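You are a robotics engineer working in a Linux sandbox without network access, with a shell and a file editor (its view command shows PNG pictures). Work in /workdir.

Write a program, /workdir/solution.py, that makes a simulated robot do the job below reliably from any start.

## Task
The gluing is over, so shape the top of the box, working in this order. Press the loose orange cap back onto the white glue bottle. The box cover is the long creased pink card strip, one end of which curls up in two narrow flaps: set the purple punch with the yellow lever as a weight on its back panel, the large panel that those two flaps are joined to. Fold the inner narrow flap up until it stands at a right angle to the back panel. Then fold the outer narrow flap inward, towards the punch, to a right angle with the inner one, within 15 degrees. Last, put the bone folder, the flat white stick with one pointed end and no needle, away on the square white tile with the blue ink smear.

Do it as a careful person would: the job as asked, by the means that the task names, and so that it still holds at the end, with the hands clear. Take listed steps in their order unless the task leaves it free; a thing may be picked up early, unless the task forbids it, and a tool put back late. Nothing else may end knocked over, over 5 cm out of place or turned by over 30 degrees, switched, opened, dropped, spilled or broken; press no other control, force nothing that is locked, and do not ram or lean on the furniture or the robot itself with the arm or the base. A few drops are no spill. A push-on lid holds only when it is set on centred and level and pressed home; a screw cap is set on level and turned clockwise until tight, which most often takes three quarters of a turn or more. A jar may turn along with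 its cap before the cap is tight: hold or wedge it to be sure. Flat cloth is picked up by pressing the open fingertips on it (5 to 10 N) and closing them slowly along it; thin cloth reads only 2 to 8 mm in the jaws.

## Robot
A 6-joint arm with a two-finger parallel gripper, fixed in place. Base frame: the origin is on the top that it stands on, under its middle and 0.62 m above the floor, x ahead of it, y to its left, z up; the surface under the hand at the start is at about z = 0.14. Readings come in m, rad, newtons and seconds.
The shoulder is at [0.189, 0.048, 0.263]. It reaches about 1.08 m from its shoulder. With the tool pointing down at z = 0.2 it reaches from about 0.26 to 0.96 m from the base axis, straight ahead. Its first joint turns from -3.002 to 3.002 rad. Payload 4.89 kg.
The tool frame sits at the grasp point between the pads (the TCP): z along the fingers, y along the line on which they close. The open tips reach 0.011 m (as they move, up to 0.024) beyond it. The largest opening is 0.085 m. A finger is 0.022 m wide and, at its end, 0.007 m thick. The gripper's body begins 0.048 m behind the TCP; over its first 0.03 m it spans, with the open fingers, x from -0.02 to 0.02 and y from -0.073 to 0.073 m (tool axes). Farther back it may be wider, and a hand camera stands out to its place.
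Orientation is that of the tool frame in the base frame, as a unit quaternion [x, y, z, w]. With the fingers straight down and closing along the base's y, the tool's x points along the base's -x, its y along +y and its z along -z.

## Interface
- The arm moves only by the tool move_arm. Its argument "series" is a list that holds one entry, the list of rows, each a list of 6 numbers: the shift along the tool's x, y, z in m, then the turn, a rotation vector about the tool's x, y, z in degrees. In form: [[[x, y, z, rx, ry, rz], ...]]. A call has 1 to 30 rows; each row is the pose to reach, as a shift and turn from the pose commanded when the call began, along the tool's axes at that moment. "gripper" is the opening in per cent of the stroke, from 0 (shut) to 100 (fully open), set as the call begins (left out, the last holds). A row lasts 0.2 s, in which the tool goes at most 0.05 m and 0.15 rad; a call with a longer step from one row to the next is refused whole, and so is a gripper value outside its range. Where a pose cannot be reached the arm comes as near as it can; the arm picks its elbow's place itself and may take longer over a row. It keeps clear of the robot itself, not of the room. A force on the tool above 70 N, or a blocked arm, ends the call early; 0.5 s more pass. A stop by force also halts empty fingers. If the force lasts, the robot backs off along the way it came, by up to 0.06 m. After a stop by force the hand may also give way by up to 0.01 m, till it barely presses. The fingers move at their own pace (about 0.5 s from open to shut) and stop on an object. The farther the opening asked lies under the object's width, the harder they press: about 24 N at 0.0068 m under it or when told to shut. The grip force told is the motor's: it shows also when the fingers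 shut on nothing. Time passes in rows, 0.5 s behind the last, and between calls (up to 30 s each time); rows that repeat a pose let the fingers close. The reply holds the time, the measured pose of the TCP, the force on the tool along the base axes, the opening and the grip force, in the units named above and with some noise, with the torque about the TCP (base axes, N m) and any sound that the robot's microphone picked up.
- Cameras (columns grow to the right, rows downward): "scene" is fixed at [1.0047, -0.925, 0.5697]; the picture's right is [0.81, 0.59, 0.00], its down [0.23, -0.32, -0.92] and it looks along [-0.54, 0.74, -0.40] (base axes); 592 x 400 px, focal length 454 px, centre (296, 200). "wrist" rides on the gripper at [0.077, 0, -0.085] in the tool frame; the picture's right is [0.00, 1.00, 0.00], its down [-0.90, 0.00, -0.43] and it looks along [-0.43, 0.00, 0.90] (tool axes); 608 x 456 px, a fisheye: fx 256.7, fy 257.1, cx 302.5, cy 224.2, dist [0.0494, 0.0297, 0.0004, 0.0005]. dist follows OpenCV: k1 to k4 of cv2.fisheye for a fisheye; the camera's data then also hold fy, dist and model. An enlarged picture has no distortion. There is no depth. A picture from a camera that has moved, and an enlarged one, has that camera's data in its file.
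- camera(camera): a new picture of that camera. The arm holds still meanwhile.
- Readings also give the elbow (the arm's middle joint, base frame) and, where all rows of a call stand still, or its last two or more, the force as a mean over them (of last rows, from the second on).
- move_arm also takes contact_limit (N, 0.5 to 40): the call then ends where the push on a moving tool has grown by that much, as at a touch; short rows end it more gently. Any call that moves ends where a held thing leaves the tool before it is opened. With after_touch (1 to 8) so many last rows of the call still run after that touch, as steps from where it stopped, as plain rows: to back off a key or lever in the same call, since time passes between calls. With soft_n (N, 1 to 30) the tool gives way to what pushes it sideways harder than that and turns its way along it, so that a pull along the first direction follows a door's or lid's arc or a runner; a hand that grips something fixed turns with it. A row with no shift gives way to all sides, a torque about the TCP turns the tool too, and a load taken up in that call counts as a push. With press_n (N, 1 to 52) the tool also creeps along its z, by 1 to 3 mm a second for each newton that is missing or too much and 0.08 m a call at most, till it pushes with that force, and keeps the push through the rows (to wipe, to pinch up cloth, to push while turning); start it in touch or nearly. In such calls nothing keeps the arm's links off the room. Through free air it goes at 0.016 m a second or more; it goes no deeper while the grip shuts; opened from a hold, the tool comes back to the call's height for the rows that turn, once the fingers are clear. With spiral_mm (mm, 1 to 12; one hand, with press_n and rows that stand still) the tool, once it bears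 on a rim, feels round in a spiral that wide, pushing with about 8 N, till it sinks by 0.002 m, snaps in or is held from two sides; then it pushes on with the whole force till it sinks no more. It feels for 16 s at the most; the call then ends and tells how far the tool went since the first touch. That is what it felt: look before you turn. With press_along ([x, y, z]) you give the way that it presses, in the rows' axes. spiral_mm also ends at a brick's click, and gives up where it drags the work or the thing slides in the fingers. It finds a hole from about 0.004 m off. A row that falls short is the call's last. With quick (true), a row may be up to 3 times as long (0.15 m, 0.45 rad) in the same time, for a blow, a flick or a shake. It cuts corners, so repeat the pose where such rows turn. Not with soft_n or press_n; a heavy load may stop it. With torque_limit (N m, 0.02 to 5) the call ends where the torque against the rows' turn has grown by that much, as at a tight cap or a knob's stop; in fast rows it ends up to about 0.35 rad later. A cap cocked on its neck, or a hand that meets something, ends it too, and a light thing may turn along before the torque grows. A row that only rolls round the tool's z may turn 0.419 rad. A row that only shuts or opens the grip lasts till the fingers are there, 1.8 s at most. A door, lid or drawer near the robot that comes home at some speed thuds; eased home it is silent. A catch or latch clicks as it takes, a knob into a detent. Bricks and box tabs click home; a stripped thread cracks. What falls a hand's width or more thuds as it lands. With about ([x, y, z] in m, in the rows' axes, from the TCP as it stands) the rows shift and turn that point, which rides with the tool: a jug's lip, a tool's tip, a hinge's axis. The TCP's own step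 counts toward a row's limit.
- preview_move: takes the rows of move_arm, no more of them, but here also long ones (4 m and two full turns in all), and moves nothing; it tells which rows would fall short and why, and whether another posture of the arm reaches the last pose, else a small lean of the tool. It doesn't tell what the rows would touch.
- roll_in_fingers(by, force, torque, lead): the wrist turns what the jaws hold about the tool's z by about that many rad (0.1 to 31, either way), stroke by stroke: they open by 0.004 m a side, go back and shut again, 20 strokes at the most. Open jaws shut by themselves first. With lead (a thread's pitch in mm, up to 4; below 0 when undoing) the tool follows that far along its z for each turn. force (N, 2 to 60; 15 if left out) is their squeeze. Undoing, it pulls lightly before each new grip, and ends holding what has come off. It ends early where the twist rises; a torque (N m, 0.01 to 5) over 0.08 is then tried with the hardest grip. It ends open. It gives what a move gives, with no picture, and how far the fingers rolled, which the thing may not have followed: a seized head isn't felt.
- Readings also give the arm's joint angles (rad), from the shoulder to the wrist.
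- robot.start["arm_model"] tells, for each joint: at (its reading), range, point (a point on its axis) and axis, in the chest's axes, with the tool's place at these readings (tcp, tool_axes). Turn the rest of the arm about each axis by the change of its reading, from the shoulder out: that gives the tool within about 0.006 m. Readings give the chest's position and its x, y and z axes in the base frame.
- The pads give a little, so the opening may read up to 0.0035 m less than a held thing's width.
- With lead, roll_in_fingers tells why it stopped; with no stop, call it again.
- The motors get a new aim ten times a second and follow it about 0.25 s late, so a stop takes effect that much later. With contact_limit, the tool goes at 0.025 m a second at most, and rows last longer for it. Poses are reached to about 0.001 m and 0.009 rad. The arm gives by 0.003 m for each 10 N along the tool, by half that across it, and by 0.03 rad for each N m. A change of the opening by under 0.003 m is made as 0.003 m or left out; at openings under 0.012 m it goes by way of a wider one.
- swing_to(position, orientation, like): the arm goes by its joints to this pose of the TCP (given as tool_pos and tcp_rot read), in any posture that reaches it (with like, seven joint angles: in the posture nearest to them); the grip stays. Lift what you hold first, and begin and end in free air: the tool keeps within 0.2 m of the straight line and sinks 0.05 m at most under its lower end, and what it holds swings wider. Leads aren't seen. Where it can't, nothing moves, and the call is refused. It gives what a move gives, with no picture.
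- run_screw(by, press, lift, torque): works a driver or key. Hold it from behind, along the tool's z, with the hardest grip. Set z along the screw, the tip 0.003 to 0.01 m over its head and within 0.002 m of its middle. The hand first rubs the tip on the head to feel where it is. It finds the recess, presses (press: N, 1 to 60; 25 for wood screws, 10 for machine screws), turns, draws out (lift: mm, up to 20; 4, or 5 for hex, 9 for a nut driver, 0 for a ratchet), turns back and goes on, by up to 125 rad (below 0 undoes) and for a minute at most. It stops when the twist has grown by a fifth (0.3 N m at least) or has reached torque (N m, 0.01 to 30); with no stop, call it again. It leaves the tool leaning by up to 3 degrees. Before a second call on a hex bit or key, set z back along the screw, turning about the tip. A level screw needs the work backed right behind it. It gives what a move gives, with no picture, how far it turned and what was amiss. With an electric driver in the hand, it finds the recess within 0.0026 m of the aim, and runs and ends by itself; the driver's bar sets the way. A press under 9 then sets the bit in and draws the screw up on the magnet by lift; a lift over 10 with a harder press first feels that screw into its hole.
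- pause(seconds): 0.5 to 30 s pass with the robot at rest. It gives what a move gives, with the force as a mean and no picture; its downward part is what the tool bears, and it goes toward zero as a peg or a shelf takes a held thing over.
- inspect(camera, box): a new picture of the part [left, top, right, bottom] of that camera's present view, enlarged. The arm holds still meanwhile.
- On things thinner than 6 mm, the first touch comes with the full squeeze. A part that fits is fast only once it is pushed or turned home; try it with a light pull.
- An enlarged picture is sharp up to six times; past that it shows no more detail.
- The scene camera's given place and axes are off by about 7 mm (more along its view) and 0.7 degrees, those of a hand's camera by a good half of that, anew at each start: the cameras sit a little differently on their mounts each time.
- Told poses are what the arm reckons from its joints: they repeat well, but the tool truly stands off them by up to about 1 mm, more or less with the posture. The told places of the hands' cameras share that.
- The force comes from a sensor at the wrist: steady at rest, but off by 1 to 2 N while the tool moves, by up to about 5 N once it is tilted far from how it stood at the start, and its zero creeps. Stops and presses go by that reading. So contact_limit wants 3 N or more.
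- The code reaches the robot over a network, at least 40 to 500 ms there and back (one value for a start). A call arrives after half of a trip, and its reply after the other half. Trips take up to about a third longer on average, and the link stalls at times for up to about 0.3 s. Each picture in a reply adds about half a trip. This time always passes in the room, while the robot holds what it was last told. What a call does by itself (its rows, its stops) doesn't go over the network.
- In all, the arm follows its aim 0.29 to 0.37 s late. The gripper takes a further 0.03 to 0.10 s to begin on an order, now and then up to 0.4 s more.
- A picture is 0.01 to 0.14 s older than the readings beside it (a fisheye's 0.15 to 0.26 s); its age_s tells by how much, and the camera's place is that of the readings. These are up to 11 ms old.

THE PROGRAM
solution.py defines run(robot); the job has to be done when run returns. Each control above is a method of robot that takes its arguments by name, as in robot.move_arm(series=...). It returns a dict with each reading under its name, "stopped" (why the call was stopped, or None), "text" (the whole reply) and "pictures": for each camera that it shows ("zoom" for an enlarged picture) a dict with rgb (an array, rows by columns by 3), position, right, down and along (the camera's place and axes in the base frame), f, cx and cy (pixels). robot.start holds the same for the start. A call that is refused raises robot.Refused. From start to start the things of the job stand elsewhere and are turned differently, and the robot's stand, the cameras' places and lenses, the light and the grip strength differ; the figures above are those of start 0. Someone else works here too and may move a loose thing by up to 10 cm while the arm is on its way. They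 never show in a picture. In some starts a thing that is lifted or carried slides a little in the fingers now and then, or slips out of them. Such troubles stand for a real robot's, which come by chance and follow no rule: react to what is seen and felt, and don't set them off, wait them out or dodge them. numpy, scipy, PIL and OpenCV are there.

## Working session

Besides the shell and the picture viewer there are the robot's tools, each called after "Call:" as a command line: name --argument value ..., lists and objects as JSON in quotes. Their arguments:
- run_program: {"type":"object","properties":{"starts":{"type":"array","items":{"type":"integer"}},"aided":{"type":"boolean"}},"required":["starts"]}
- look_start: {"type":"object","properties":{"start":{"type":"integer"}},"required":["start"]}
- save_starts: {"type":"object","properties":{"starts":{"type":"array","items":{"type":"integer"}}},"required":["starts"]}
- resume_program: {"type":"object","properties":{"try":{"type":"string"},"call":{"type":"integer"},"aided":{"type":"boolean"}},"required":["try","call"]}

Start 0 reads:
time_s: 0.0
tool_pos: [0.333, -0.3495, 0.5113]
tcp_rot: [0.0, 1.0, 0.0, -0.001]
ft_force: [0.0, 0.0, 0.0]
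torque: [0.0, 0.0, 0.0]
gripper_width: 0.0852
gripper_force: 0.1
joint angles: [-1.213, -0.148, 0.0, 1.541, 1.391, 1.573, -1.215]
elbow: [0.0452, 0.0608, 0.683]
chest position: [-0.0002, -0.0001, 0.2631]
chest axes: [[1.0, 0.0, 0.0], [0.0, 1.0, 0.0], [0.0, 0.0, 1.0]]
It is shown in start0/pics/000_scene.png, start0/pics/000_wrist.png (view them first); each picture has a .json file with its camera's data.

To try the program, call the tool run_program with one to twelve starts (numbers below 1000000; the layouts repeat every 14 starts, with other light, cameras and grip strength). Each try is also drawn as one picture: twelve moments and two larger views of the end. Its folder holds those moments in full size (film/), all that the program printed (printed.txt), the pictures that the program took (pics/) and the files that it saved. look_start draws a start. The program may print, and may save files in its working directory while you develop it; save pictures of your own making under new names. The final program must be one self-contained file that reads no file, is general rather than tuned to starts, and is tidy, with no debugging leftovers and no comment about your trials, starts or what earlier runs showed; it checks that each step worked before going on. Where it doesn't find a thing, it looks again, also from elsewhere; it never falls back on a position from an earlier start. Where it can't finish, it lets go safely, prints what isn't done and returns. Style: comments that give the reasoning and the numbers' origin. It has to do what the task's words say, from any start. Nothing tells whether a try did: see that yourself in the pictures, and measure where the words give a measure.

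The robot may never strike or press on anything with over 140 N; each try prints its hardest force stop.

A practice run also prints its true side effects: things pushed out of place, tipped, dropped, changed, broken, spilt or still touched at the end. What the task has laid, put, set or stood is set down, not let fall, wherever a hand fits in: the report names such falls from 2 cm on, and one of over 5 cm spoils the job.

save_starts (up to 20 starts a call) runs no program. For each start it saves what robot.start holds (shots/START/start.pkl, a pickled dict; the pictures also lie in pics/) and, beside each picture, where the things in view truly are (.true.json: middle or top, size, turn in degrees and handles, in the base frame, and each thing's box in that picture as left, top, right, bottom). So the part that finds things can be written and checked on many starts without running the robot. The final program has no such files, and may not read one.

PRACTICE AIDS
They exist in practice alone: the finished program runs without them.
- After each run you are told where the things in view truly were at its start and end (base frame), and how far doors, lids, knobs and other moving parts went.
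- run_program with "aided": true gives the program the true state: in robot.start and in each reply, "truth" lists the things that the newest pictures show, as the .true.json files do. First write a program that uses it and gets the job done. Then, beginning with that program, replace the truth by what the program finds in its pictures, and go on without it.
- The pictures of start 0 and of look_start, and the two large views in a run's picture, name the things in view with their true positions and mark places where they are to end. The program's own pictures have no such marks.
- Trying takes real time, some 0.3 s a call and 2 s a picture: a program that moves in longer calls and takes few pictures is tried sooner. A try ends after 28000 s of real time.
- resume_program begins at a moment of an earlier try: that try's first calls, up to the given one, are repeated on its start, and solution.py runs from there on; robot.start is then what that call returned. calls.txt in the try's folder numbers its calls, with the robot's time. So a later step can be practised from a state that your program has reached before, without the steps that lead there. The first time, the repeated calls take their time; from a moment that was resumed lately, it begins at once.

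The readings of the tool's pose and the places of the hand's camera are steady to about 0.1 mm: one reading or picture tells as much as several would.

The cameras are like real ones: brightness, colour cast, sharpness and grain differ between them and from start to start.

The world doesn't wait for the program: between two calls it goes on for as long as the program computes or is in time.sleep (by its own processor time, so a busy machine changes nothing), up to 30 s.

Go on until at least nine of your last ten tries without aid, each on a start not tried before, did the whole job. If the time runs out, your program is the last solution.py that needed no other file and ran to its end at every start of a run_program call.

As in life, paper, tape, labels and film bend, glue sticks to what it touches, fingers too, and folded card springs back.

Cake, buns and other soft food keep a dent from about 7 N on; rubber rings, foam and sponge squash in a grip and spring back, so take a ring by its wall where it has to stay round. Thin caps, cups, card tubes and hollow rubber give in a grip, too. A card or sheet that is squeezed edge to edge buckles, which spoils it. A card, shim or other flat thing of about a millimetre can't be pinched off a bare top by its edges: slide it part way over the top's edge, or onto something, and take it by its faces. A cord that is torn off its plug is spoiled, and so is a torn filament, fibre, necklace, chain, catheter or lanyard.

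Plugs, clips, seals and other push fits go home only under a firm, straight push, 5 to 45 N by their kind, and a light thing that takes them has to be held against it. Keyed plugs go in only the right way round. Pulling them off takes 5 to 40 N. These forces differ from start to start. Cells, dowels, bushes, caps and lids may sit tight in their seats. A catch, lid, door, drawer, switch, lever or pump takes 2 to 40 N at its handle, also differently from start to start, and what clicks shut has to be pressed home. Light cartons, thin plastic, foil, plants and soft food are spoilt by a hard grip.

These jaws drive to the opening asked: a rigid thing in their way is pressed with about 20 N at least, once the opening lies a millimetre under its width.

```bash
cd /workdir; ls -laR . | head -50; cat start0/pics/*.json; nproc; free -g; python3 -c "import cv2, numpy, scipy; print(cv2.__version__, numpy.__version__, scipy.__version__)"
```

```text
.:
total 16
drwxr-xr-x  4 agent agent 4096 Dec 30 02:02 .
drwxr-xr-x 22 root  root  4096 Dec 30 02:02 ..
drwxr-xr-x  2 agent agent 4096 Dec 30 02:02 pics
drwxr-xr-x  3 agent agent 4096 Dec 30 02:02 start0

./pics:
total 8
drwxr-xr-x 2 agent agent 4096 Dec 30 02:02 .
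drwxr-xr-x 4 agent agent 4096 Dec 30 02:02 ..

./start0:
total 12
drwxr-xr-x 3 agent agent 4096 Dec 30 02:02 .
drwxr-xr-x 4 agent agent 4096 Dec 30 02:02 ..
drwxr-xr-x 2 agent agent 4096 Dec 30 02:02 pics

./start0/pics:
total 752
drwxr-xr-x 2 agent agent   4096 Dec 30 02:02 .
drwxr-xr-x 3 agent agent   4096 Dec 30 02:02 ..
-rw-r--r-- 1 agent agent    197 Jan  1  1970 000_scene.json
-rw-r--r-- 1 agent agent 357754 Jan  1  1970 000_scene.png
-rw-r--r-- 1 agent agent    271 Jan  1  1970 000_wrist.json
-rw-r--r-- 1 agent agent 390765 Jan  1  1970 000_wrist.png
{"position": [1.0047, -0.925, 0.5697], "right": [0.8097, 0.5868, 0.0], "down": [0.2336, -0.3223, -0.9174], "along": [-0.5383, 0.7428, -0.3981], "f": 454.0, "cx": 296.0, "cy": 200.0, "age_s": 0.053}{"position": [0.2562, -0.3504, 0.5954], "right": [-0.0001, 1.0, -0.002], "down": [0.9037, 0.001, 0.4281], "along": [0.4281, -0.0018, -0.9037], "f": 256.7, "cx": 302.5, "cy": 224.2, "fy": 257.1, "dist": [0.0494, 0.0297, 0.0004, 0.0005], "model": "fisheye", "age_s": 0.204}2
               total        used        free      shared  buff/cache   available
Mem:               3           0           3           0           0           3
Swap:              0           0           0
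4.12.0 2.3.5 1.16.1
```

View /workdir/start0/pics/000_scene.png

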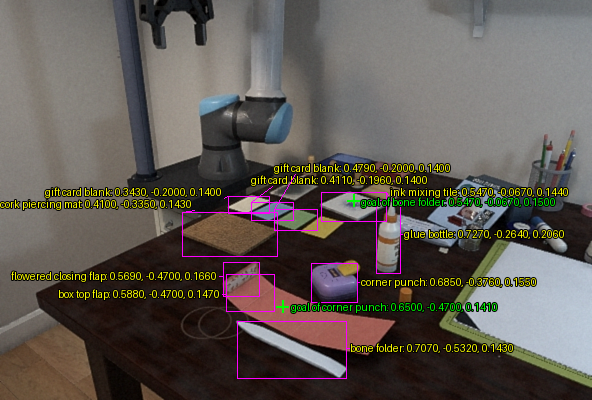

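View /workdir/start0/pics/000_wrist.png

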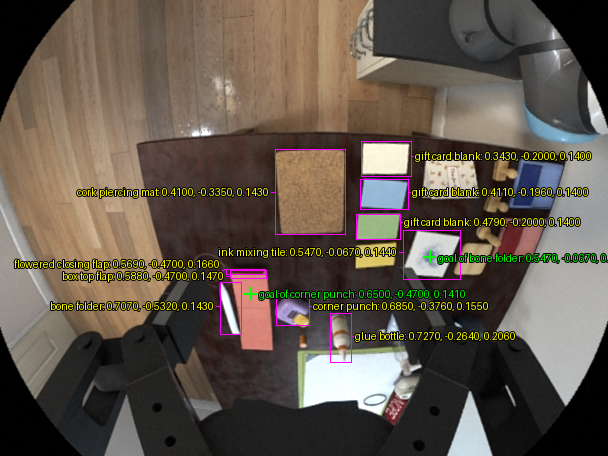

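Call:
save_starts --starts '[0,1,2,3,4,5,6,7,8,9,10,11,12,13,14,15,16,17,18,19]'

```text
shots/0: start.pkl, pics/000_scene.true.json, pics/000_wrist.true.json
shots/1: start.pkl, pics/000_scene.true.json, pics/000_wrist.true.json
shots/2: start.pkl, pics/000_scene.true.json, pics/000_wrist.true.json
shots/3: start.pkl, pics/000_scene.true.json, pics/000_wrist.true.json
shots/4: start.pkl, pics/000_scene.true.json, pics/000_wrist.true.json
shots/5: start.pkl, pics/000_scene.true.json, pics/000_wrist.true.json
shots/6: start.pkl, pics/000_scene.true.json, pics/000_wrist.true.json
shots/7: start.pkl, pics/000_scene.true.json, pics/000_wrist.true.json
shots/8: start.pkl, pics/000_scene.true.json, pics/000_wrist.true.json
shots/9: start.pkl, pics/000_scene.true.json, pics/000_wrist.true.json
shots/10: start.pkl, pics/000_scene.true.json, pics/000_wrist.true.json
shots/11: start.pkl, pics/000_scene.true.json, pics/000_wrist.true.json
shots/12: start.pkl, pics/000_scene.true.json, pics/000_wrist.true.json
shots/13: start.pkl, pics/000_scene.true.json, pics/000_wrist.true.json
shots/14: start.pkl, pics/000_scene.true.json, pics/000_wrist.true.json
shots/15: start.pkl, pics/000_scene.true.json, pics/000_wrist.true.json
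shots/16: start.pkl, pics/000_scene.true.json, pics/000_wrist.true.json
shots/17: start.pkl, pics/000_scene.true.json, pics/000_wrist.true.json
shots/18: start.pkl, pics/000_scene.true.json, pics/000_wrist.true.json
shots/19: start.pkl, pics/000_scene.true.json, pics/000_wrist.true.json
```

```bash
cd /workdir; ls -R shots | head -30; cat shots/0/pics/*.true.json
```

```text
shots:
0
1
10
11
12
13
14
15
16
17
18
19
2
3
4
5
6
7
8
9

shots/0:
pics
start.pkl

shots/0/pics:
000_scene.json
000_scene.png
000_scene.true.json
{"time_s": 0.0, "things": [{"name": "glue bottle", "centre": [0.727, -0.264, 0.206], "size": [0.035, 0.035, 0.132], "yaw": 100.0, "tilt": 0, "foot_top_z": [0.14, 0.272], "box": [376, 200, 400, 273]}, {"name": "corner punch", "centre": [0.685, -0.376, 0.155], "size": [0.069, 0.064, 0.03], "yaw": -34.0, "tilt": 0, "foot_top_z": [0.14, 0.171], "box": [311, 263, 357, 302]}, {"name": "box cover back panel", "top": [0.65, -0.47, 0.141], "size": [0.08, 0.092], "yaw": 90.0}, {"name": "box top flap", "centre": [0.588, -0.47, 0.147], "handles": [[0.575, -0.47, 0.152]], "moves": "turns", "axis": [0.0, 1.0, 0.0], "pivot": [0.604, -0.47, 0.14], "now": 21.9, "shut_open": [90.0, 0.0], "box": [226, 274, 274, 311]}, {"name": "flowered closing flap", "centre": [0.569, -0.47, 0.166], "handles": [[0.567, -0.47, 0.174]], "moves": "turns", "axis": [0.0, 1.0, 0.0], "pivot": [0.572, -0.47, 0.153], "now": 57.0, "shut_open": [90.0, 0.0], "box": [223, 262, 259, 296]}, {"name": "bone folder", "centre": [0.707, -0.532, 0.143], "size": [0.177, 0.02, 0.007], "yaw": -177.0, "tilt": 0, "foot_top_z": [0.14, 0.147], "box": [237, 321, 346, 378]}, {"name": "ink mixing tile", "centre": [0.547, -0.067, 0.144], "size": [0.108, 0.108, 0.007], "yaw": -98.0, "tilt": 0, "foot_top_z": [0.14, 0.147],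 "box": [321, 192, 386, 221]}, {"name": "cork piercing mat", "centre": [0.41, -0.335, 0.143], "size": [0.16, 0.12, 0.006], "yaw": 2.0, "tilt": 0, "foot_top_z": [0.14, 0.146], "box": [182, 212, 277, 256]}, {"name": "gift card blank", "centre": [0.343, -0.2, 0.14], "size": [0.055, 0.085, 0.001], "yaw": 2.0, "tilt": 0, "foot_top_z": [0.14, 0.141], "box": [228, 196, 269, 213]}, {"name": "gift card blank", "centre": [0.411, -0.196, 0.14], "size": [0.055, 0.085, 0.001], "yaw": -3.0, "tilt": 0, "foot_top_z": [0.14, 0.141], "box": [251, 202, 293, 220]}, {"name": "gift card blank", "centre": [0.479, -0.2, 0.14], "size": [0.055, 0.085, 0.001], "yaw": 1.0, "tilt": 0, "foot_top_z": [0.14, 0.141], "box": [274, 209, 317, 230]}]}{"time_s": 0.0, "things": [{"name": "glue bottle", "centre": [0.727, -0.264, 0.206], "size": [0.035, 0.035, 0.132], "yaw": 100.0, "tilt": 0, "foot_top_z": [0.14, 0.272], "box": [330, 313, 351, 362]}, {"name": "corner punch", "centre": [0.685, -0.376, 0.155], "size": [0.069, 0.064, 0.03], "yaw": -34.0, "tilt": 0, "foot_top_z": [0.14, 0.171], "box": [276, 293, 309, 325]}, {"name": "box cover back panel", "top": [0.65, -0.47, 0.141], "size": [0.08, 0.092], "yaw": 90.0}, {"name": "box top flap", "centre": [0.588, -0.47, 0.147], "handles": [[0.575, -0.47, 0.152]], "moves": "turns", "axis": [0.0, 1.0, 0.0], "pivot": [0.604, -0.47, 0.14], "now": 21.9, "shut_open": [90.0, 0.0], "box": [230, 270, 266, 278]}, {"name": "flowered closing flap", "centre": [0.569, -0.47, 0.166], "handles": [[0.567, -0.47, 0.174]], "moves": "turns", "axis": [0.0, 1.0, 0.0], "pivot": [0.572, -0.47, 0.153], "now": 57.0, "shut_open": [90.0, 0.0], "box": [226, 269, 265, 274]}, {"name": "bone folder", "centre": [0.707, -0.532, 0.143], "size": [0.177, 0.02, 0.007], "yaw": -177.0, "tilt": 0, "foot_top_z":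 [0.14, 0.147], "box": [220, 282, 241, 334]}, {"name": "ink mixing tile", "centre": [0.547, -0.067, 0.144], "size": [0.108, 0.108, 0.007], "yaw": -98.0, "tilt": 0, "foot_top_z": [0.14, 0.147], "box": [403, 230, 460, 279]}, {"name": "cork piercing mat", "centre": [0.41, -0.335, 0.143], "size": [0.16, 0.12, 0.006], "yaw": 2.0, "tilt": 0, "foot_top_z": [0.14, 0.146], "box": [275, 149, 345, 234]}, {"name": "gift card blank", "centre": [0.343, -0.2, 0.14], "size": [0.055, 0.085, 0.001], "yaw": 2.0, "tilt": 0, "foot_top_z": [0.14, 0.141], "box": [361, 141, 411, 176]}, {"name": "gift card blank", "centre": [0.411, -0.196, 0.14], "size": [0.055, 0.085, 0.001], "yaw": -3.0, "tilt": 0, "foot_top_z": [0.14, 0.141], "box": [360, 179, 408, 209]}, {"name": "gift card blank", "centre": [0.479, -0.2, 0.14], "size": [0.055, 0.085, 0.001], "yaw": 1.0, "tilt": 0, "foot_top_z": [0.14, 0.141], "box": [356, 214, 400, 239]}]}
```

```bash
cd /workdir; mkdir -p dev; cat > dev/ov.py <<'E'
import pickle, json, numpy as np, cv2
for s in range(20):
    st=pickle.load(open(f'shots/{s}/start.pkl','rb'))
    if s==0:
        for k,v in st.items():
            if k=='pictures':
                for c,p in v.items(): print(c,{a:(b if a!='rgb' else b.shape) for a,b in p.items()})
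            else: print(k,v)
    t={}
    for c in('scene','wrist'):
        for th in json.load(open(f'shots/{s}/pics/000_{c}.true.json'))['things']: t[th['name']]=th
    print('---',s,st['tool_pos'],st['tcp_rot'],st['pictures']['scene']['position'],st['pictures']['scene']['f'])
    for n in ['glue bottle','corner punch','box cover back panel','box top flap','flowered closing flap','bone folder','ink mixing tile']:
        if n in t:
            print('  ',n,{k:v for k,v in t[n].items() if k in('centre','top','size','yaw','pivot','now','axis')})
    print('   other',set(t)-set(['glue bottle','corner punch','box cover back panel','box top flap','flowered closing flap','bone folder','ink mixing tile']))
E
python3 dev/ov.py
```

```text
stopped None
text time_s: 0.0
tool_pos: [0.333, -0.3495, 0.5113]
tcp_rot: [0.0, 1.0, 0.0, -0.001]
ft_force: [0.0, 0.0, 0.0]
torque: [0.0, 0.0, 0.0]
gripper_width: 0.0852
gripper_force: 0.1
joint angles: [-1.213, -0.148, 0.0, 1.541, 1.391, 1.573, -1.215]
elbow: [0.0452, 0.0608, 0.683]
chest position: [-0.0002, -0.0001, 0.2631]
chest axes: [[1.0, 0.0, 0.0], [0.0, 1.0, 0.0], [0.0, 0.0, 1.0]]
time_s 0.0
tool_pos [0.333, -0.3495, 0.5113]
tcp_rot [0.0, 1.0, 0.0, -0.001]
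ft_force [0.0, 0.0, 0.0]
torque [0.0, 0.0, 0.0]
gripper_width 0.0852
gripper_force 0.1
joint angles [-1.213, -0.148, 0.0, 1.541, 1.391, 1.573, -1.215]
elbow [0.0452, 0.0608, 0.683]
chest position [-0.0002, -0.0001, 0.2631]
chest axes [[1.0, 0.0, 0.0], [0.0, 1.0, 0.0], [0.0, 0.0, 1.0]]
scene {'position': array([ 1.0047, -0.925 ,  0.5697]), 'right': array([0.8097, 0.5868, 0.    ]), 'down': array([ 0.2336, -0.3223, -0.9174]), 'along': array([-0.5383,  0.7428, -0.3981]), 'f': 454.0, 'cx': 296.0, 'cy': 200.0, 'age_s': 0.053, 'rgb': (400, 592, 3)}
wrist {'position': array([ 0.2562, -0.3504,  0.5954]), 'right': array([-1.e-04,  1.e+00, -2.e-03]), 'down': array([0.9037, 0.001 , 0.4281]), 'along': array([ 0.4281, -0.0018, -0.9037]), 'f': 256.7, 'cx': 302.5, 'cy': 224.2, 'fy': 257.1, 'dist': array([0.0494, 0.0297, 0.0004, 0.0005]), 'model': 'fisheye', 'age_s': 0.204, 'rgb': (456, 608, 3)}
arm_model {'at': [-1.21353, -0.1487, 0.0, 1.54025, 1.39138, 1.57307, -1.21423], 'range': [[-2.96706, 2.96706], [-1.65806, 1.95477], [0.0, 0.0], [0.03491, 2.86234], [-1.15192, 4.76475], [-2.96706, 2.96706], [-3.05433, 3.05433]], 'point': [[0.06, 0.0, 0.0], [0.1893, 0.0483, 0.0], [0.1893, 0.0483, 0.0], [0.0445, 0.0615, 0.4203], [0.1794, -0.2999, 0.4902], [0.2984, -0.2555, 0.4902], [0.3332, -0.3492, 0.3902]], 'axis': [[0.0, 0.0, 1.0], [0.9369, 0.3497, 0.0], [0.0, 0.0, 0.0], [0.9369, 0.3497, 0.0], [-0.9369, -0.3497, 0.0], [-0.3497, 0.9369, 0.0001], [-0.0022, -0.0007, -1.0]], 'slides': [False, False, False, False, False, False, False], 'tcp': [0.3328, -0.3493, 0.2482], 'tool_axes': [[-1.0, -0.0007, 0.0022], [-0.0007, 1.0, -0.0007], [-0.0022, -0.0007, -1.0]]}
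--- 0 [0.333, -0.3495, 0.5113] [0.0, 1.0, 0.0, -0.001] [ 1.0047 -0.925   0.5697] 454.0
   glue bottle {'centre': [0.727, -0.264, 0.206], 'size': [0.035, 0.035, 0.132], 'yaw': 100.0}
   corner punch {'centre': [0.685, -0.376, 0.155], 'size': [0.069, 0.064, 0.03], 'yaw': -34.0}
   box cover back panel {'top': [0.65, -0.47, 0.141], 'size': [0.08, 0.092], 'yaw': 90.0}
   box top flap {'centre': [0.588, -0.47, 0.147], 'axis': [0.0, 1.0, 0.0], 'pivot': [0.604, -0.47, 0.14], 'now': 21.9}
   flowered closing flap {'centre': [0.569, -0.47, 0.166], 'axis': [0.0, 1.0, 0.0], 'pivot': [0.572, -0.47, 0.153], 'now': 57.0}
   bone folder {'centre': [0.707, -0.532, 0.143], 'size': [0.177, 0.02, 0.007], 'yaw': -177.0}
   ink mixing tile {'centre': [0.547, -0.067, 0.144], 'size': [0.108, 0.108, 0.007], 'yaw': -98.0}
   other {'cork piercing mat', 'gift card blank'}
--- 1 [0.5043, -0.3557, 0.4408] [0.0, 1.0, 0.0, 0.0] [ 1.4976 -0.4757  0.6722] 529.0
   glue bottle {'centre': [0.83, -0.22, 0.206], 'size': [0.035, 0.035, 0.132], 'yaw': -159.0}
   corner punch {'centre': [0.68, -0.315, 0.155], 'size': [0.069, 0.064, 0.03], 'yaw': -28.0}
   box cover back panel {'top': [0.7, -0.47, 0.141], 'size': [0.08, 0.092], 'yaw': 90.0}
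   box top flap {'centre': [0.638, -0.47, 0.147], 'axis': [0.0, 1.0, 0.0], 'pivot': [0.654, -0.47, 0.14], 'now': 21.9}
   flowered closing flap {'centre': [0.619, -0.47, 0.166], 'axis': [0.0, 1.0, 0.0], 'pivot': [0.622, -0.47, 0.153], 'now': 57.0}
   bone folder {'centre': [0.894, -0.586, 0.143], 'size': [0.177, 0.02, 0.007], 'yaw': 148.0}
   ink mixing tile {'centre': [0.599, -0.051, 0.144], 'size': [0.108, 0.108, 0.007], 'yaw': -86.0}
   other {'gift card blank', 'corner punch lever', 'cork piercing mat', 'box cover', 'greeting card front', 'box bottom flap'}
--- 2 [0.543, -0.284, 0.4274] [0.0, 1.0, 0.0, 0.0] [-0.1831 -0.6691  0.626 ] 543.1
   glue bottle {'centre': [0.738, -0.22, 0.206], 'size': [0.035, 0.035, 0.132], 'yaw': -10.0}
   corner punch {'centre': [0.631, -0.233, 0.155], 'size': [0.069, 0.064, 0.03], 'yaw': -153.0}
   box cover back panel {'top': [0.65, -0.47, 0.141], 'size': [0.08, 0.092], 'yaw': 90.0}
   box top flap {'centre': [0.588, -0.47, 0.147], 'axis': [0.0, 1.0, 0.0], 'pivot': [0.604, -0.47, 0.14], 'now': 21.9}
   flowered closing flap {'centre': [0.569, -0.47, 0.166], 'axis': [0.0, 1.0, 0.0], 'pivot': [0.572, -0.47, 0.153], 'now': 57.0}
   bone folder {'centre': [0.553, -0.523, 0.143], 'size': [0.177, 0.02, 0.007], 'yaw': 88.0}
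   ink mixing tile {'centre': [0.484, -0.094, 0.144], 'size': [0.108, 0.108, 0.007], 'yaw': -13.0}
   other {'gift card blank', 'corner punch lever', 'cork piercing mat', 'wet wipe pack', 'box cover', 'glue bottle cap'}
--- 3 [0.5851, -0.1575, 0.4349] [0.0, 1.0, 0.0, -0.001] [-0.1199 -0.8371  0.5523] 498.9
   glue bottle {'centre': [0.726, -0.328, 0.206], 'size': [0.035, 0.035, 0.132], 'yaw': -48.0}
   corner punch {'centre': [0.676, -0.228, 0.155], 'size': [0.069, 0.064, 0.03], 'yaw': 45.0}
   box cover back panel {'top': [0.65, -0.47, 0.141], 'size': [0.08, 0.092], 'yaw': 90.0}
   box top flap {'centre': [0.588, -0.47, 0.147], 'axis': [0.0, 1.0, 0.0], 'pivot': [0.604, -0.47, 0.14], 'now': 21.9}
   flowered closing flap {'centre': [0.569, -0.47, 0.166], 'axis': [0.0, 1.0, 0.0], 'pivot': [0.572, -0.47, 0.153], 'now': 57.0}
   bone folder {'centre': [0.784, -0.608, 0.143], 'size': [0.177, 0.02, 0.007], 'yaw': -60.0}
   ink mixing tile {'centre': [0.534, -0.083, 0.144], 'size': [0.108, 0.108, 0.007], 'yaw': 12.0}
   other {'word sticker', 'gift card blank', 'corner punch lever', 'wet wipe pack', 'spray button', 'small spray bottle', 'spray bottle cap'}
--- 4 [0.448, -0.1367, 0.4873] [0.0, 1.0, 0.0, 0.0] [ 1.3378 -0.075   0.545 ] 549.5
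   glue bottle {'centre': [0.685, -0.231, 0.206], 'size': [0.035, 0.035, 0.132], 'yaw': -59.0}
   corner punch {'centre': [0.679, -0.332, 0.155], 'size': [0.069, 0.064, 0.03], 'yaw': 127.0}
   box cover back panel {'top': [0.65, -0.47, 0.141], 'size': [0.08, 0.092], 'yaw': 90.0}
   box top flap {'centre': [0.588, -0.47, 0.147], 'axis': [0.0, 1.0, 0.0], 'pivot': [0.604, -0.47, 0.14], 'now': 21.9}
   flowered closing flap {'centre': [0.569, -0.47, 0.166], 'axis': [0.0, 1.0, 0.0], 'pivot': [0.572, -0.47, 0.153], 'now': 57.0}
   bone folder {'centre': [0.549, -0.467, 0.143], 'size': [0.177, 0.02, 0.007], 'yaw': -120.0}
   ink mixing tile {'centre': [0.562, -0.1, 0.144], 'size': [0.108, 0.108, 0.007], 'yaw': 76.0}
   other {'gift card blank', 'rubber stamp', 'ink blending tool', 'greeting card front', 'folded greeting card'}
--- 5 [0.2676, -0.3937, 0.4927] [0.0, 1.0, 0.0, -0.001] [ 1.335  -0.1039  0.5577] 549.5
   glue bottle {'centre': [0.67, -0.235, 0.206], 'size': [0.035, 0.035, 0.132], 'yaw': -136.0}
   corner punch {'centre': [0.648, -0.37, 0.155], 'size': [0.069, 0.064, 0.03], 'yaw': -154.0}
   box cover back panel {'top': [0.65, -0.47, 0.141], 'size': [0.08, 0.092], 'yaw': 90.0}
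   box top flap {'centre': [0.588, -0.47, 0.147], 'axis': [0.0, 1.0, 0.0], 'pivot': [0.604, -0.47, 0.14], 'now': 21.9}
   flowered closing flap {'centre': [0.569, -0.47, 0.166], 'axis': [0.0, 1.0, 0.0], 'pivot': [0.572, -0.47, 0.153], 'now': 57.0}
   bone folder {'centre': [0.678, -0.607, 0.143], 'size': [0.177, 0.02, 0.007], 'yaw': -39.0}
   ink mixing tile {'centre': [0.547, -0.083, 0.144], 'size': [0.108, 0.108, 0.007], 'yaw': -22.0}
   other {'cork piercing mat', 'gift card blank'}
--- 6 [0.1915, -0.5266, 0.4046] [0.001, 1.0, 0.0, 0.0] [ 0.8211 -0.9784  0.6573] 486.0
   glue bottle {'centre': [0.714, -0.268, 0.206], 'size': [0.035, 0.035, 0.132], 'yaw': -151.0}
   corner punch {'centre': [0.632, -0.273, 0.155], 'size': [0.069, 0.064, 0.03], 'yaw': -152.0}
   box cover back panel {'top': [0.65, -0.47, 0.141], 'size': [0.08, 0.092], 'yaw': 90.0}
   box top flap {'centre': [0.588, -0.47, 0.147], 'axis': [0.0, 1.0, 0.0], 'pivot': [0.604, -0.47, 0.14], 'now': 21.9}
   flowered closing flap {'centre': [0.569, -0.47, 0.166], 'axis': [0.0, 1.0, 0.0], 'pivot': [0.572, -0.47, 0.153], 'now': 57.0}
   bone folder {'centre': [0.591, -0.546, 0.143], 'size': [0.177, 0.02, 0.007], 'yaw': 2.0}
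   ink mixing tile {'centre': [0.564, -0.095, 0.144], 'size': [0.108, 0.108, 0.007], 'yaw': -37.0}
   other {'cork piercing mat', 'gift card blank'}
--- 7 [0.2792, -0.4862, 0.4651] [0.0, 1.0, 0.0, 0.0] [ 0.7805 -1.0909  0.5961] 505.7
   glue bottle {'centre': [0.806, -0.222, 0.206], 'size': [0.035, 0.035, 0.132], 'yaw': -41.0}
   corner punch {'centre': [0.668, -0.351, 0.155], 'size': [0.069, 0.064, 0.03], 'yaw': 87.0}
   box cover back panel {'top': [0.65, -0.47, 0.141], 'size': [0.08, 0.092], 'yaw': 90.0}
   box top flap {'centre': [0.588, -0.47, 0.147], 'axis': [0.0, 1.0, 0.0], 'pivot': [0.604, -0.47, 0.14], 'now': 21.9}
   flowered closing flap {'centre': [0.569, -0.47, 0.166], 'axis': [0.0, 1.0, 0.0], 'pivot': [0.572, -0.47, 0.153], 'now': 57.0}
   bone folder {'centre': [0.656, -0.56, 0.143], 'size': [0.177, 0.02, 0.007], 'yaw': -154.0}
   ink mixing tile {'centre': [0.456, -0.088, 0.144], 'size': [0.108, 0.108, 0.007], 'yaw': -9.0}
   other {'cork piercing mat', 'gift card blank'}
--- 8 [0.1259, -0.4571, 0.4957] [0.0, 1.0, 0.0, 0.0] [ 1.3914 -0.2338  0.5806] 532.9
   glue bottle {'centre': [0.731, -0.398, 0.206], 'size': [0.035, 0.035, 0.132], 'yaw': -23.0}
   corner punch {'centre': [0.701, -0.218, 0.155], 'size': [0.069, 0.064, 0.03], 'yaw': 100.0}
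   box cover back panel {'top': [0.7, -0.47, 0.141], 'size': [0.08, 0.092], 'yaw': 90.0}
   box top flap {'centre': [0.638, -0.47, 0.147], 'axis': [0.0, 1.0, 0.0], 'pivot': [0.654, -0.47, 0.14], 'now': 21.9}
   flowered closing flap {'centre': [0.619, -0.47, 0.166], 'axis': [0.0, 1.0, 0.0], 'pivot': [0.622, -0.47, 0.153], 'now': 57.0}
   bone folder {'centre': [0.771, -0.611, 0.143], 'size': [0.177, 0.02, 0.007], 'yaw': 20.0}
   ink mixing tile {'centre': [0.598, -0.069, 0.144], 'size': [0.108, 0.108, 0.007], 'yaw': -35.0}
   other set()
--- 9 [0.3939, -0.3985, 0.4924] [0.0, 1.0, 0.001, 0.0] [1.7317e+00 1.7000e-03 7.4550e-01] 549.5
   glue bottle {'centre': [0.661, -0.379, 0.206], 'size': [0.035, 0.035, 0.132], 'yaw': 134.0}
   corner punch {'centre': [0.693, -0.302, 0.155], 'size': [0.069, 0.064, 0.03], 'yaw': -99.0}
   box cover back panel {'top': [0.7, -0.47, 0.141], 'size': [0.08, 0.092], 'yaw': 90.0}
   box top flap {'centre': [0.638, -0.47, 0.147], 'axis': [0.0, 1.0, 0.0], 'pivot': [0.654, -0.47, 0.14], 'now': 21.9}
   flowered closing flap {'centre': [0.619, -0.47, 0.166], 'axis': [0.0, 1.0, 0.0], 'pivot': [0.622, -0.47, 0.153], 'now': 57.0}
   bone folder {'centre': [0.646, -0.607, 0.143], 'size': [0.177, 0.02, 0.007], 'yaw': -38.0}
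   ink mixing tile {'centre': [0.537, -0.054, 0.144], 'size': [0.108, 0.108, 0.007], 'yaw': -86.0}
   other {'cork piercing mat', 'gift card blank'}
--- 10 [0.221, -0.4082, 0.4325] [0.0, 1.0, 0.0, 0.0] [ 0.506  -1.1717  0.5798] 504.0
   glue bottle {'centre': [0.765, -0.254, 0.206], 'size': [0.035, 0.035, 0.132], 'yaw': -4.0}
   corner punch {'centre': [0.663, -0.249, 0.155], 'size': [0.069, 0.064, 0.03], 'yaw': 180.0}
   box cover back panel {'top': [0.65, -0.47, 0.141], 'size': [0.08, 0.092], 'yaw': 90.0}
   box top flap {'centre': [0.588, -0.47, 0.147], 'axis': [0.0, 1.0, 0.0], 'pivot': [0.604, -0.47, 0.14], 'now': 21.9}
   flowered closing flap {'centre': [0.569, -0.47, 0.166], 'axis': [0.0, 1.0, 0.0], 'pivot': [0.572, -0.47, 0.153], 'now': 57.0}
   bone folder {'centre': [0.842, -0.576, 0.143], 'size': [0.177, 0.02, 0.007], 'yaw': 53.0}
   ink mixing tile {'centre': [0.482, -0.094, 0.144], 'size': [0.108, 0.108, 0.007], 'yaw': -179.0}
   other {'cork piercing mat', 'gift card blank'}
--- 11 [0.4425, -0.243, 0.477] [0.002, 1.0, 0.0, 0.0] [-0.0767 -0.7345  0.5178] 549.5
   glue bottle {'centre': [0.681, -0.221, 0.206], 'size': [0.035, 0.035, 0.132], 'yaw': -20.0}
   corner punch {'centre': [0.737, -0.388, 0.155], 'size': [0.069, 0.064, 0.03], 'yaw': 12.0}
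   box cover back panel {'top': [0.7, -0.47, 0.141], 'size': [0.08, 0.092], 'yaw': 90.0}
   box top flap {'centre': [0.638, -0.47, 0.147], 'axis': [0.0, 1.0, 0.0], 'pivot': [0.654, -0.47, 0.14], 'now': 21.9}
   flowered closing flap {'centre': [0.619, -0.47, 0.166], 'axis': [0.0, 1.0, 0.0], 'pivot': [0.622, -0.47, 0.153], 'now': 57.0}
   bone folder {'centre': [0.76, -0.542, 0.143], 'size': [0.177, 0.02, 0.007], 'yaw': 12.0}
   ink mixing tile {'centre': [0.561, -0.087, 0.144], 'size': [0.108, 0.108, 0.007], 'yaw': 164.0}
   other {'gift card blank', 'corner punch lever', 'cork piercing mat', 'rubber stamp', 'greeting card front', 'folded greeting card'}
--- 12 [0.2998, -0.4737, 0.4853] [0.0, 1.0, 0.0, 0.0] [-0.1282 -0.8533  0.5734] 510.2
   glue bottle {'centre': [0.788, -0.237, 0.206], 'size': [0.035, 0.035, 0.132], 'yaw': -24.0}
   corner punch {'centre': [0.674, -0.218, 0.155], 'size': [0.069, 0.064, 0.03], 'yaw': 115.0}
   box cover back panel {'top': [0.65, -0.47, 0.141], 'size': [0.08, 0.092], 'yaw': 90.0}
   box top flap {'centre': [0.588, -0.47, 0.147], 'axis': [0.0, 1.0, 0.0], 'pivot': [0.604, -0.47, 0.14], 'now': 21.9}
   flowered closing flap {'centre': [0.569, -0.47, 0.166], 'axis': [0.0, 1.0, 0.0], 'pivot': [0.572, -0.47, 0.153], 'now': 57.0}
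   bone folder {'centre': [0.725, -0.615, 0.143], 'size': [0.177, 0.02, 0.007], 'yaw': -119.0}
   ink mixing tile {'centre': [0.513, -0.096, 0.144], 'size': [0.108, 0.108, 0.007], 'yaw': 89.0}
   other {'cork piercing mat', 'gift card blank'}
--- 13 [0.3305, -0.3515, 0.4978] [0.0, 1.0, 0.0, 0.0] [ 0.6188 -1.0743  0.626 ] 476.8
   glue bottle {'centre': [0.7, -0.371, 0.206], 'size': [0.035, 0.035, 0.132], 'yaw': -41.0}
   corner punch {'centre': [0.607, -0.313, 0.155], 'size': [0.069, 0.064, 0.03], 'yaw': -142.0}
   box cover back panel {'top': [0.65, -0.47, 0.141], 'size': [0.08, 0.092], 'yaw': 90.0}
   box top flap {'centre': [0.588, -0.47, 0.148], 'axis': [0.0, 1.0, 0.0], 'pivot': [0.604, -0.47, 0.141], 'now': 22.0}
   flowered closing flap {'centre': [0.57, -0.47, 0.167], 'axis': [0.0, 1.0, 0.0], 'pivot': [0.572, -0.47, 0.154], 'now': 57.0}
   bone folder {'centre': [0.529, -0.559, 0.143], 'size': [0.177, 0.02, 0.007], 'yaw': -139.0}
   ink mixing tile {'centre': [0.572, -0.091, 0.144], 'size': [0.108, 0.108, 0.007], 'yaw': 156.0}
   other {'corner punch lever', 'cork piercing mat', 'greeting card front', 'gift card blank'}
--- 14 [0.5591, -0.0386, 0.5113] [0.0, 1.0, 0.0, 0.001] [ 1.3707 -0.3233  0.5816] 549.5
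   glue bottle {'centre': [0.727, -0.264, 0.206], 'size': [0.035, 0.035, 0.132], 'yaw': 100.0}
   corner punch {'centre': [0.685, -0.376, 0.155], 'size': [0.069, 0.064, 0.03], 'yaw': -34.0}
   box cover back panel {'top': [0.65, -0.47, 0.141], 'size': [0.08, 0.092], 'yaw': 90.0}
   box top flap {'centre': [0.588, -0.47, 0.147], 'axis': [0.0, 1.0, 0.0], 'pivot': [0.604, -0.47, 0.14], 'now': 21.9}
   flowered closing flap {'centre': [0.569, -0.47, 0.166], 'axis': [0.0, 1.0, 0.0], 'pivot': [0.572, -0.47, 0.153], 'now': 57.0}
   bone folder {'centre': [0.707, -0.532, 0.143], 'size': [0.177, 0.02, 0.007], 'yaw': -177.0}
   ink mixing tile {'centre': [0.547, -0.067, 0.144], 'size': [0.108, 0.108, 0.007], 'yaw': -98.0}
   other {'word sticker', 'rubber stamp', 'wet wipe pack', 'ink blending tool', 'spray button', 'greeting card front', 'spray bottle cap', 'plywood coaster blank'}
--- 15 [0.2373, -0.4726, 0.4583] [-0.001, 1.0, 0.0, -0.001] [ 1.4545 -0.2913  0.6909] 477.5
   glue bottle {'centre': [0.83, -0.22, 0.206], 'size': [0.035, 0.035, 0.132], 'yaw': -159.0}
   corner punch {'centre': [0.68, -0.315, 0.155], 'size': [0.069, 0.064, 0.03], 'yaw': -28.0}
   box cover back panel {'top': [0.7, -0.47, 0.141], 'size': [0.08, 0.092], 'yaw': 90.0}
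   box top flap {'centre': [0.638, -0.47, 0.147], 'axis': [0.0, 1.0, 0.0], 'pivot': [0.654, -0.47, 0.14], 'now': 21.9}
   flowered closing flap {'centre': [0.619, -0.47, 0.166], 'axis': [0.0, 1.0, 0.0], 'pivot': [0.622, -0.47, 0.153], 'now': 57.0}
   bone folder {'centre': [0.894, -0.586, 0.143], 'size': [0.177, 0.02, 0.007], 'yaw': 148.0}
   ink mixing tile {'centre': [0.599, -0.051, 0.144], 'size': [0.108, 0.108, 0.007], 'yaw': -86.0}
   other {'cork piercing mat', 'gift card blank'}
--- 16 [0.1952, -0.4071, 0.426] [0.0, 1.0, 0.0, 0.0] [ 1.2912 -0.1026  0.5437] 549.5
   glue bottle {'centre': [0.738, -0.22, 0.206], 'size': [0.035, 0.035, 0.132], 'yaw': -10.0}
   corner punch {'centre': [0.631, -0.233, 0.155], 'size': [0.069, 0.064, 0.03], 'yaw': -153.0}
   box cover back panel {'top': [0.65, -0.47, 0.141], 'size': [0.08, 0.092], 'yaw': 90.0}
   box top flap {'centre': [0.588, -0.47, 0.147], 'axis': [0.0, 1.0, 0.0], 'pivot': [0.604, -0.47, 0.14], 'now': 21.9}
   flowered closing flap {'centre': [0.569, -0.47, 0.166], 'axis': [0.0, 1.0, 0.0], 'pivot': [0.572, -0.47, 0.153], 'now': 57.0}
   bone folder {'centre': [0.553, -0.523, 0.143], 'size': [0.177, 0.02, 0.007], 'yaw': 88.0}
   ink mixing tile {'centre': [0.484, -0.094, 0.144], 'size': [0.108, 0.108, 0.007], 'yaw': -13.0}
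   other {'cork piercing mat', 'gift card blank'}
--- 17 [0.1228, -0.527, 0.4568] [0.0, 1.0, -0.001, -0.001] [ 1.1304 -0.9167  0.6108] 464.1
   glue bottle {'centre': [0.726, -0.328, 0.206], 'size': [0.035, 0.035, 0.132], 'yaw': -48.0}
   corner punch {'centre': [0.676, -0.228, 0.155], 'size': [0.069, 0.064, 0.03], 'yaw': 45.0}
   box cover back panel {'top': [0.65, -0.47, 0.141], 'size': [0.08, 0.092], 'yaw': 90.0}
   box top flap {'centre': [0.588, -0.47, 0.147], 'axis': [0.0, 1.0, 0.0], 'pivot': [0.604, -0.47, 0.14], 'now': 21.9}
   flowered closing flap {'centre': [0.569, -0.47, 0.166], 'axis': [0.0, 1.0, 0.0], 'pivot': [0.572, -0.47, 0.153], 'now': 57.0}
   bone folder {'centre': [0.784, -0.608, 0.143], 'size': [0.177, 0.02, 0.007], 'yaw': -60.0}
   ink mixing tile {'centre': [0.534, -0.083, 0.144], 'size': [0.108, 0.108, 0.007], 'yaw': 12.0}
   other set()
--- 18 [0.3906, -0.2019, 0.4633] [0.001, 1.0, 0.0, -0.002] [ 1.0182 -0.8875  0.5974] 536.5
   glue bottle {'centre': [0.685, -0.231, 0.206], 'size': [0.035, 0.035, 0.132], 'yaw': -59.0}
   corner punch {'centre': [0.679, -0.332, 0.155], 'size': [0.069, 0.064, 0.03], 'yaw': 127.0}
   box cover back panel {'top': [0.65, -0.47, 0.141], 'size': [0.08, 0.092], 'yaw': 90.0}
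   box top flap {'centre': [0.588, -0.47, 0.147], 'axis': [0.0, 1.0, 0.0], 'pivot': [0.604, -0.47, 0.14], 'now': 21.9}
   flowered closing flap {'centre': [0.569, -0.47, 0.166], 'axis': [0.0, 1.0, 0.0], 'pivot': [0.572, -0.47, 0.153], 'now': 57.0}
   bone folder {'centre': [0.549, -0.467, 0.143], 'size': [0.177, 0.02, 0.007], 'yaw': -120.0}
   ink mixing tile {'centre': [0.562, -0.1, 0.144], 'size': [0.108, 0.108, 0.007], 'yaw': 76.0}
   other {'gift card blank', 'rubber stamp', 'cork piercing mat', 'greeting card front', 'folded greeting card'}
--- 19 [0.5709, 0.0003, 0.4745] [0.0, 1.0, 0.0, 0.001] [ 0.4425 -1.1545  0.5218] 487.5
   glue bottle {'centre': [0.67, -0.235, 0.206], 'size': [0.035, 0.035, 0.132], 'yaw': -136.0}
   corner punch {'centre': [0.648, -0.37, 0.155], 'size': [0.069, 0.064, 0.03], 'yaw': -154.0}
   box cover back panel {'top': [0.65, -0.47, 0.141], 'size': [0.08, 0.092], 'yaw': 90.0}
   box top flap {'centre': [0.588, -0.47, 0.147], 'axis': [0.0, 1.0, 0.0], 'pivot': [0.604, -0.47, 0.14], 'now': 21.9}
   flowered closing flap {'centre': [0.569, -0.47, 0.166], 'axis': [0.0, 1.0, 0.0], 'pivot': [0.572, -0.47, 0.153], 'now': 57.0}
   bone folder {'centre': [0.678, -0.607, 0.143], 'size': [0.177, 0.02, 0.007], 'yaw': -39.0}
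   ink mixing tile {'centre': [0.547, -0.083, 0.144], 'size': [0.108, 0.108, 0.007], 'yaw': -22.0}
   other {'word sticker', 'rubber stamp', 'ink pad', 'wet wipe pack', 'sticker card', 'ink blending tool', 'spray bottle cap', 'plywood coaster blank'}
```

```bash
cd /workdir; cat > dev/mont.py <<'E'
import pickle, numpy as np, cv2
for cam,name in(('scene','sc'),('wrist','wr')):
  for k,grp in enumerate([range(0,6),range(6,12),range(12,18)]):
    ims=[]
    for s in grp:
        im=pickle.load(open(f'shots/{s}/start.pkl','rb'))['pictures'][cam]['rgb'][:,:,::-1].copy()
        cv2.putText(im,str(s),(5,25),0,0.9,(0,255,255),2); ims.append(im)
    cv2.imwrite(f'dev/{name}{k}.png',np.vstack([np.hstack(ims[:3]),np.hstack(ims[3:])]))
E
python3 dev/mont.py; cat shots/2/pics/*.true.json | python3 -c "
import sys,re
s=sys.stdin.read()
for m in re.findall(r'\{\"name[^}]*\}',s): print(m)"
```

```text
{"name": "glue bottle", "centre": [0.738, -0.22, 0.206], "size": [0.035, 0.035, 0.132], "yaw": -10.0, "tilt": 0, "foot_top_z": [0.14, 0.272], "box": [344, 158, 362, 221]}
{"name": "corner punch", "centre": [0.631, -0.233, 0.155], "size": [0.069, 0.064, 0.03], "yaw": -153.0, "tilt": 0, "foot_top_z": [0.14, 0.171], "box": [315, 219, 349, 249]}
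{"name": "box cover back panel", "top": [0.65, -0.47, 0.141], "size": [0.08, 0.092], "yaw": 90.0}
{"name": "box top flap", "centre": [0.588, -0.47, 0.147], "handles": [[0.575, -0.47, 0.152]], "moves": "turns", "axis": [0.0, 1.0, 0.0], "pivot": [0.604, -0.47, 0.14], "now": 21.9, "shut_open": [90.0, 0.0]}
{"name": "flowered closing flap", "centre": [0.569, -0.47, 0.166], "handles": [[0.567, -0.47, 0.174]], "moves": "turns", "axis": [0.0, 1.0, 0.0], "pivot": [0.572, -0.47, 0.153], "now": 57.0, "shut_open": [90.0, 0.0], "box": [420, 267, 470, 293]}
{"name": "bone folder", "centre": [0.553, -0.523, 0.143], "size": [0.177, 0.02, 0.007], "yaw": 88.0, "tilt": 0, "foot_top_z": [0.14, 0.147], "box": [418, 288, 534, 331]}
{"name": "ink mixing tile", "centre": [0.484, -0.094, 0.144], "size": [0.108, 0.108, 0.007], "yaw": -13.0, "tilt": 0, "foot_top_z": [0.14, 0.148], "box": [187, 231, 268, 274]}
{"name": "corner punch lever", "centre": [0.643, -0.257, 0.174], "handles": [[0.645, -0.26, 0.178]], "moves": "turns", "axis": [0.89, 0.45, 0.0], "pivot": [0.637, -0.244, 0.17], "now": -0.0, "shut_open": [0.0, 30.0], "box": [339, 220, 356, 230]}
{"name": "gift card blank", "centre": [0.547, -0.196, 0.14], "size": [0.055, 0.085, 0.001], "yaw": 4.0, "tilt": 0, "foot_top_z": [0.14, 0.141], "box": [265, 242, 320, 266]}
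{"name": "gift card blank", "centre": [0.479, -0.2, 0.14], "size": [0.055, 0.085, 0.001], "yaw": 1.0, "tilt": 0, "foot_top_z": [0.14, 0.141], "box": [244, 257, 301, 285]}
{"name": "cork piercing mat", "centre": [0.41, -0.335, 0.143], "size": [0.16, 0.12, 0.006], "yaw": 2.0, "tilt": 0, "foot_top_z": [0.14, 0.146], "box": [259, 278, 376, 358]}
{"name": "gift card blank", "centre": [0.411, -0.196, 0.14], "size": [0.055, 0.085, 0.001], "yaw": -3.0, "tilt": 0, "foot_top_z": [0.14, 0.141], "box": [217, 273, 278, 305]}
{"name": "box cover", "centre": [0.65, -0.47, 0.14], "size": [0.08, 0.092, 0.001], "yaw": 90.0, "tilt": 0, "foot_top_z": [0.14, 0.141], "box": [432, 253, 489, 290]}
{"name": "gift card blank", "centre": [0.343, -0.2, 0.14], "size": [0.055, 0.085, 0.001], "yaw": 2.0, "tilt": 0, "foot_top_z": [0.14, 0.141], "box": [190, 293, 255, 328]}
{"name": "wet wipe pack", "centre": [0.722, -0.102, 0.15], "corners": [[0.792, -0.08, 0.144], [0.649, -0.074, 0.149], [0.652, -0.124, 0.144], [0.794, -0.13, 0.149]], "top_z": 0.161, "box": [269, 190, 329, 221]}
{"name": "glue bottle cap", "centre": [0.8, -0.35, 0.155], "size": [0.017, 0.017, 0.03], "yaw": 0.0, "tilt": 0, "foot_top_z": [0.14, 0.17], "box": [418, 207, 428, 224]}
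{"name": "glue bottle", "centre": [0.738, -0.22, 0.206], "size": [0.035, 0.035, 0.132], "yaw": -10.0, "tilt": 0, "foot_top_z": [0.14, 0.272], "box": [325, 265, 354, 329]}
{"name": "corner punch", "centre": [0.631, -0.233, 0.155], "size": [0.069, 0.064, 0.03], "yaw": -153.0, "tilt": 0, "foot_top_z": [0.14, 0.171], "box": [307, 195, 356, 248]}
{"name": "box cover back panel", "top": [0.65, -0.47, 0.141], "size": [0.08, 0.092], "yaw": 90.0}
{"name": "box top flap", "centre": [0.588, -0.47, 0.147], "handles": [[0.575, -0.47, 0.152]], "moves": "turns", "axis": [0.0, 1.0, 0.0], "pivot": [0.604, -0.47, 0.14], "now": 21.9, "shut_open": [90.0, 0.0], "box": [159, 187, 209, 205]}
{"name": "flowered closing flap", "centre": [0.569, -0.47, 0.166], "handles": [[0.567, -0.47, 0.174]], "moves": "turns", "axis": [0.0, 1.0, 0.0], "pivot": [0.572, -0.47, 0.153], "now": 57.0, "shut_open": [90.0, 0.0], "box": [151, 186, 204, 190]}
{"name": "bone folder", "centre": [0.553, -0.523, 0.143], "size": [0.177, 0.02, 0.007], "yaw": 88.0, "tilt": 0, "foot_top_z": [0.14, 0.147], "box": [109, 164, 203, 185]}
{"name": "ink mixing tile", "centre": [0.484, -0.094, 0.144], "size": [0.108, 0.108, 0.007], "yaw": -13.0, "tilt": 0, "foot_top_z": [0.14, 0.148], "box": [379, 81, 474, 175]}
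{"name": "corner punch lever", "centre": [0.643, -0.257, 0.174], "handles": [[0.645, -0.26, 0.178]], "moves": "turns", "axis": [0.89, 0.45, 0.0], "pivot": [0.637, -0.244, 0.17], "now": -0.0, "shut_open": [0.0, 30.0], "box": [306, 222, 330, 246]}
{"name": "gift card blank", "centre": [0.547, -0.196, 0.14], "size": [0.055, 0.085, 0.001], "yaw": 4.0, "tilt": 0, "foot_top_z": [0.14, 0.141], "box": [330, 146, 387, 186]}
{"name": "gift card blank", "centre": [0.479, -0.2, 0.14], "size": [0.055, 0.085, 0.001], "yaw": 1.0, "tilt": 0, "foot_top_z": [0.14, 0.141], "box": [328, 100, 391, 142]}
{"name": "cork piercing mat", "centre": [0.41, -0.335, 0.143], "size": [0.16, 0.12, 0.006], "yaw": 2.0, "tilt": 0, "foot_top_z": [0.14, 0.146], "box": [203, 10, 308, 132]}
{"name": "gift card blank", "centre": [0.411, -0.196, 0.14], "size": [0.055, 0.085, 0.001], "yaw": -3.0, "tilt": 0, "foot_top_z": [0.14, 0.141], "box": [330, 50, 399, 97]}
{"name": "box cover", "centre": [0.65, -0.47, 0.14], "size": [0.08, 0.092, 0.001], "yaw": 90.0, "tilt": 0, "foot_top_z": [0.14, 0.141], "box": [166, 202, 218, 252]}
{"name": "gift card blank", "centre": [0.343, -0.2, 0.14], "size": [0.055, 0.085, 0.001], "yaw": 2.0, "tilt": 0, "foot_top_z": [0.14, 0.141], "box": [329, 2, 399, 49]}
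{"name": "wet wipe pack", "centre": [0.722, -0.102, 0.15], "corners": [[0.792, -0.08, 0.144], [0.649, -0.074, 0.149], [0.652, -0.124, 0.144], [0.794, -0.13, 0.149]], "top_z": 0.161, "box": [385, 229, 424, 281]}
{"name": "glue bottle cap", "centre": [0.8, -0.35, 0.155], "size": [0.017, 0.017, 0.03], "yaw": 0.0, "tilt": 0, "foot_top_z": [0.14, 0.17], "box": [260, 295, 271, 312]}
```

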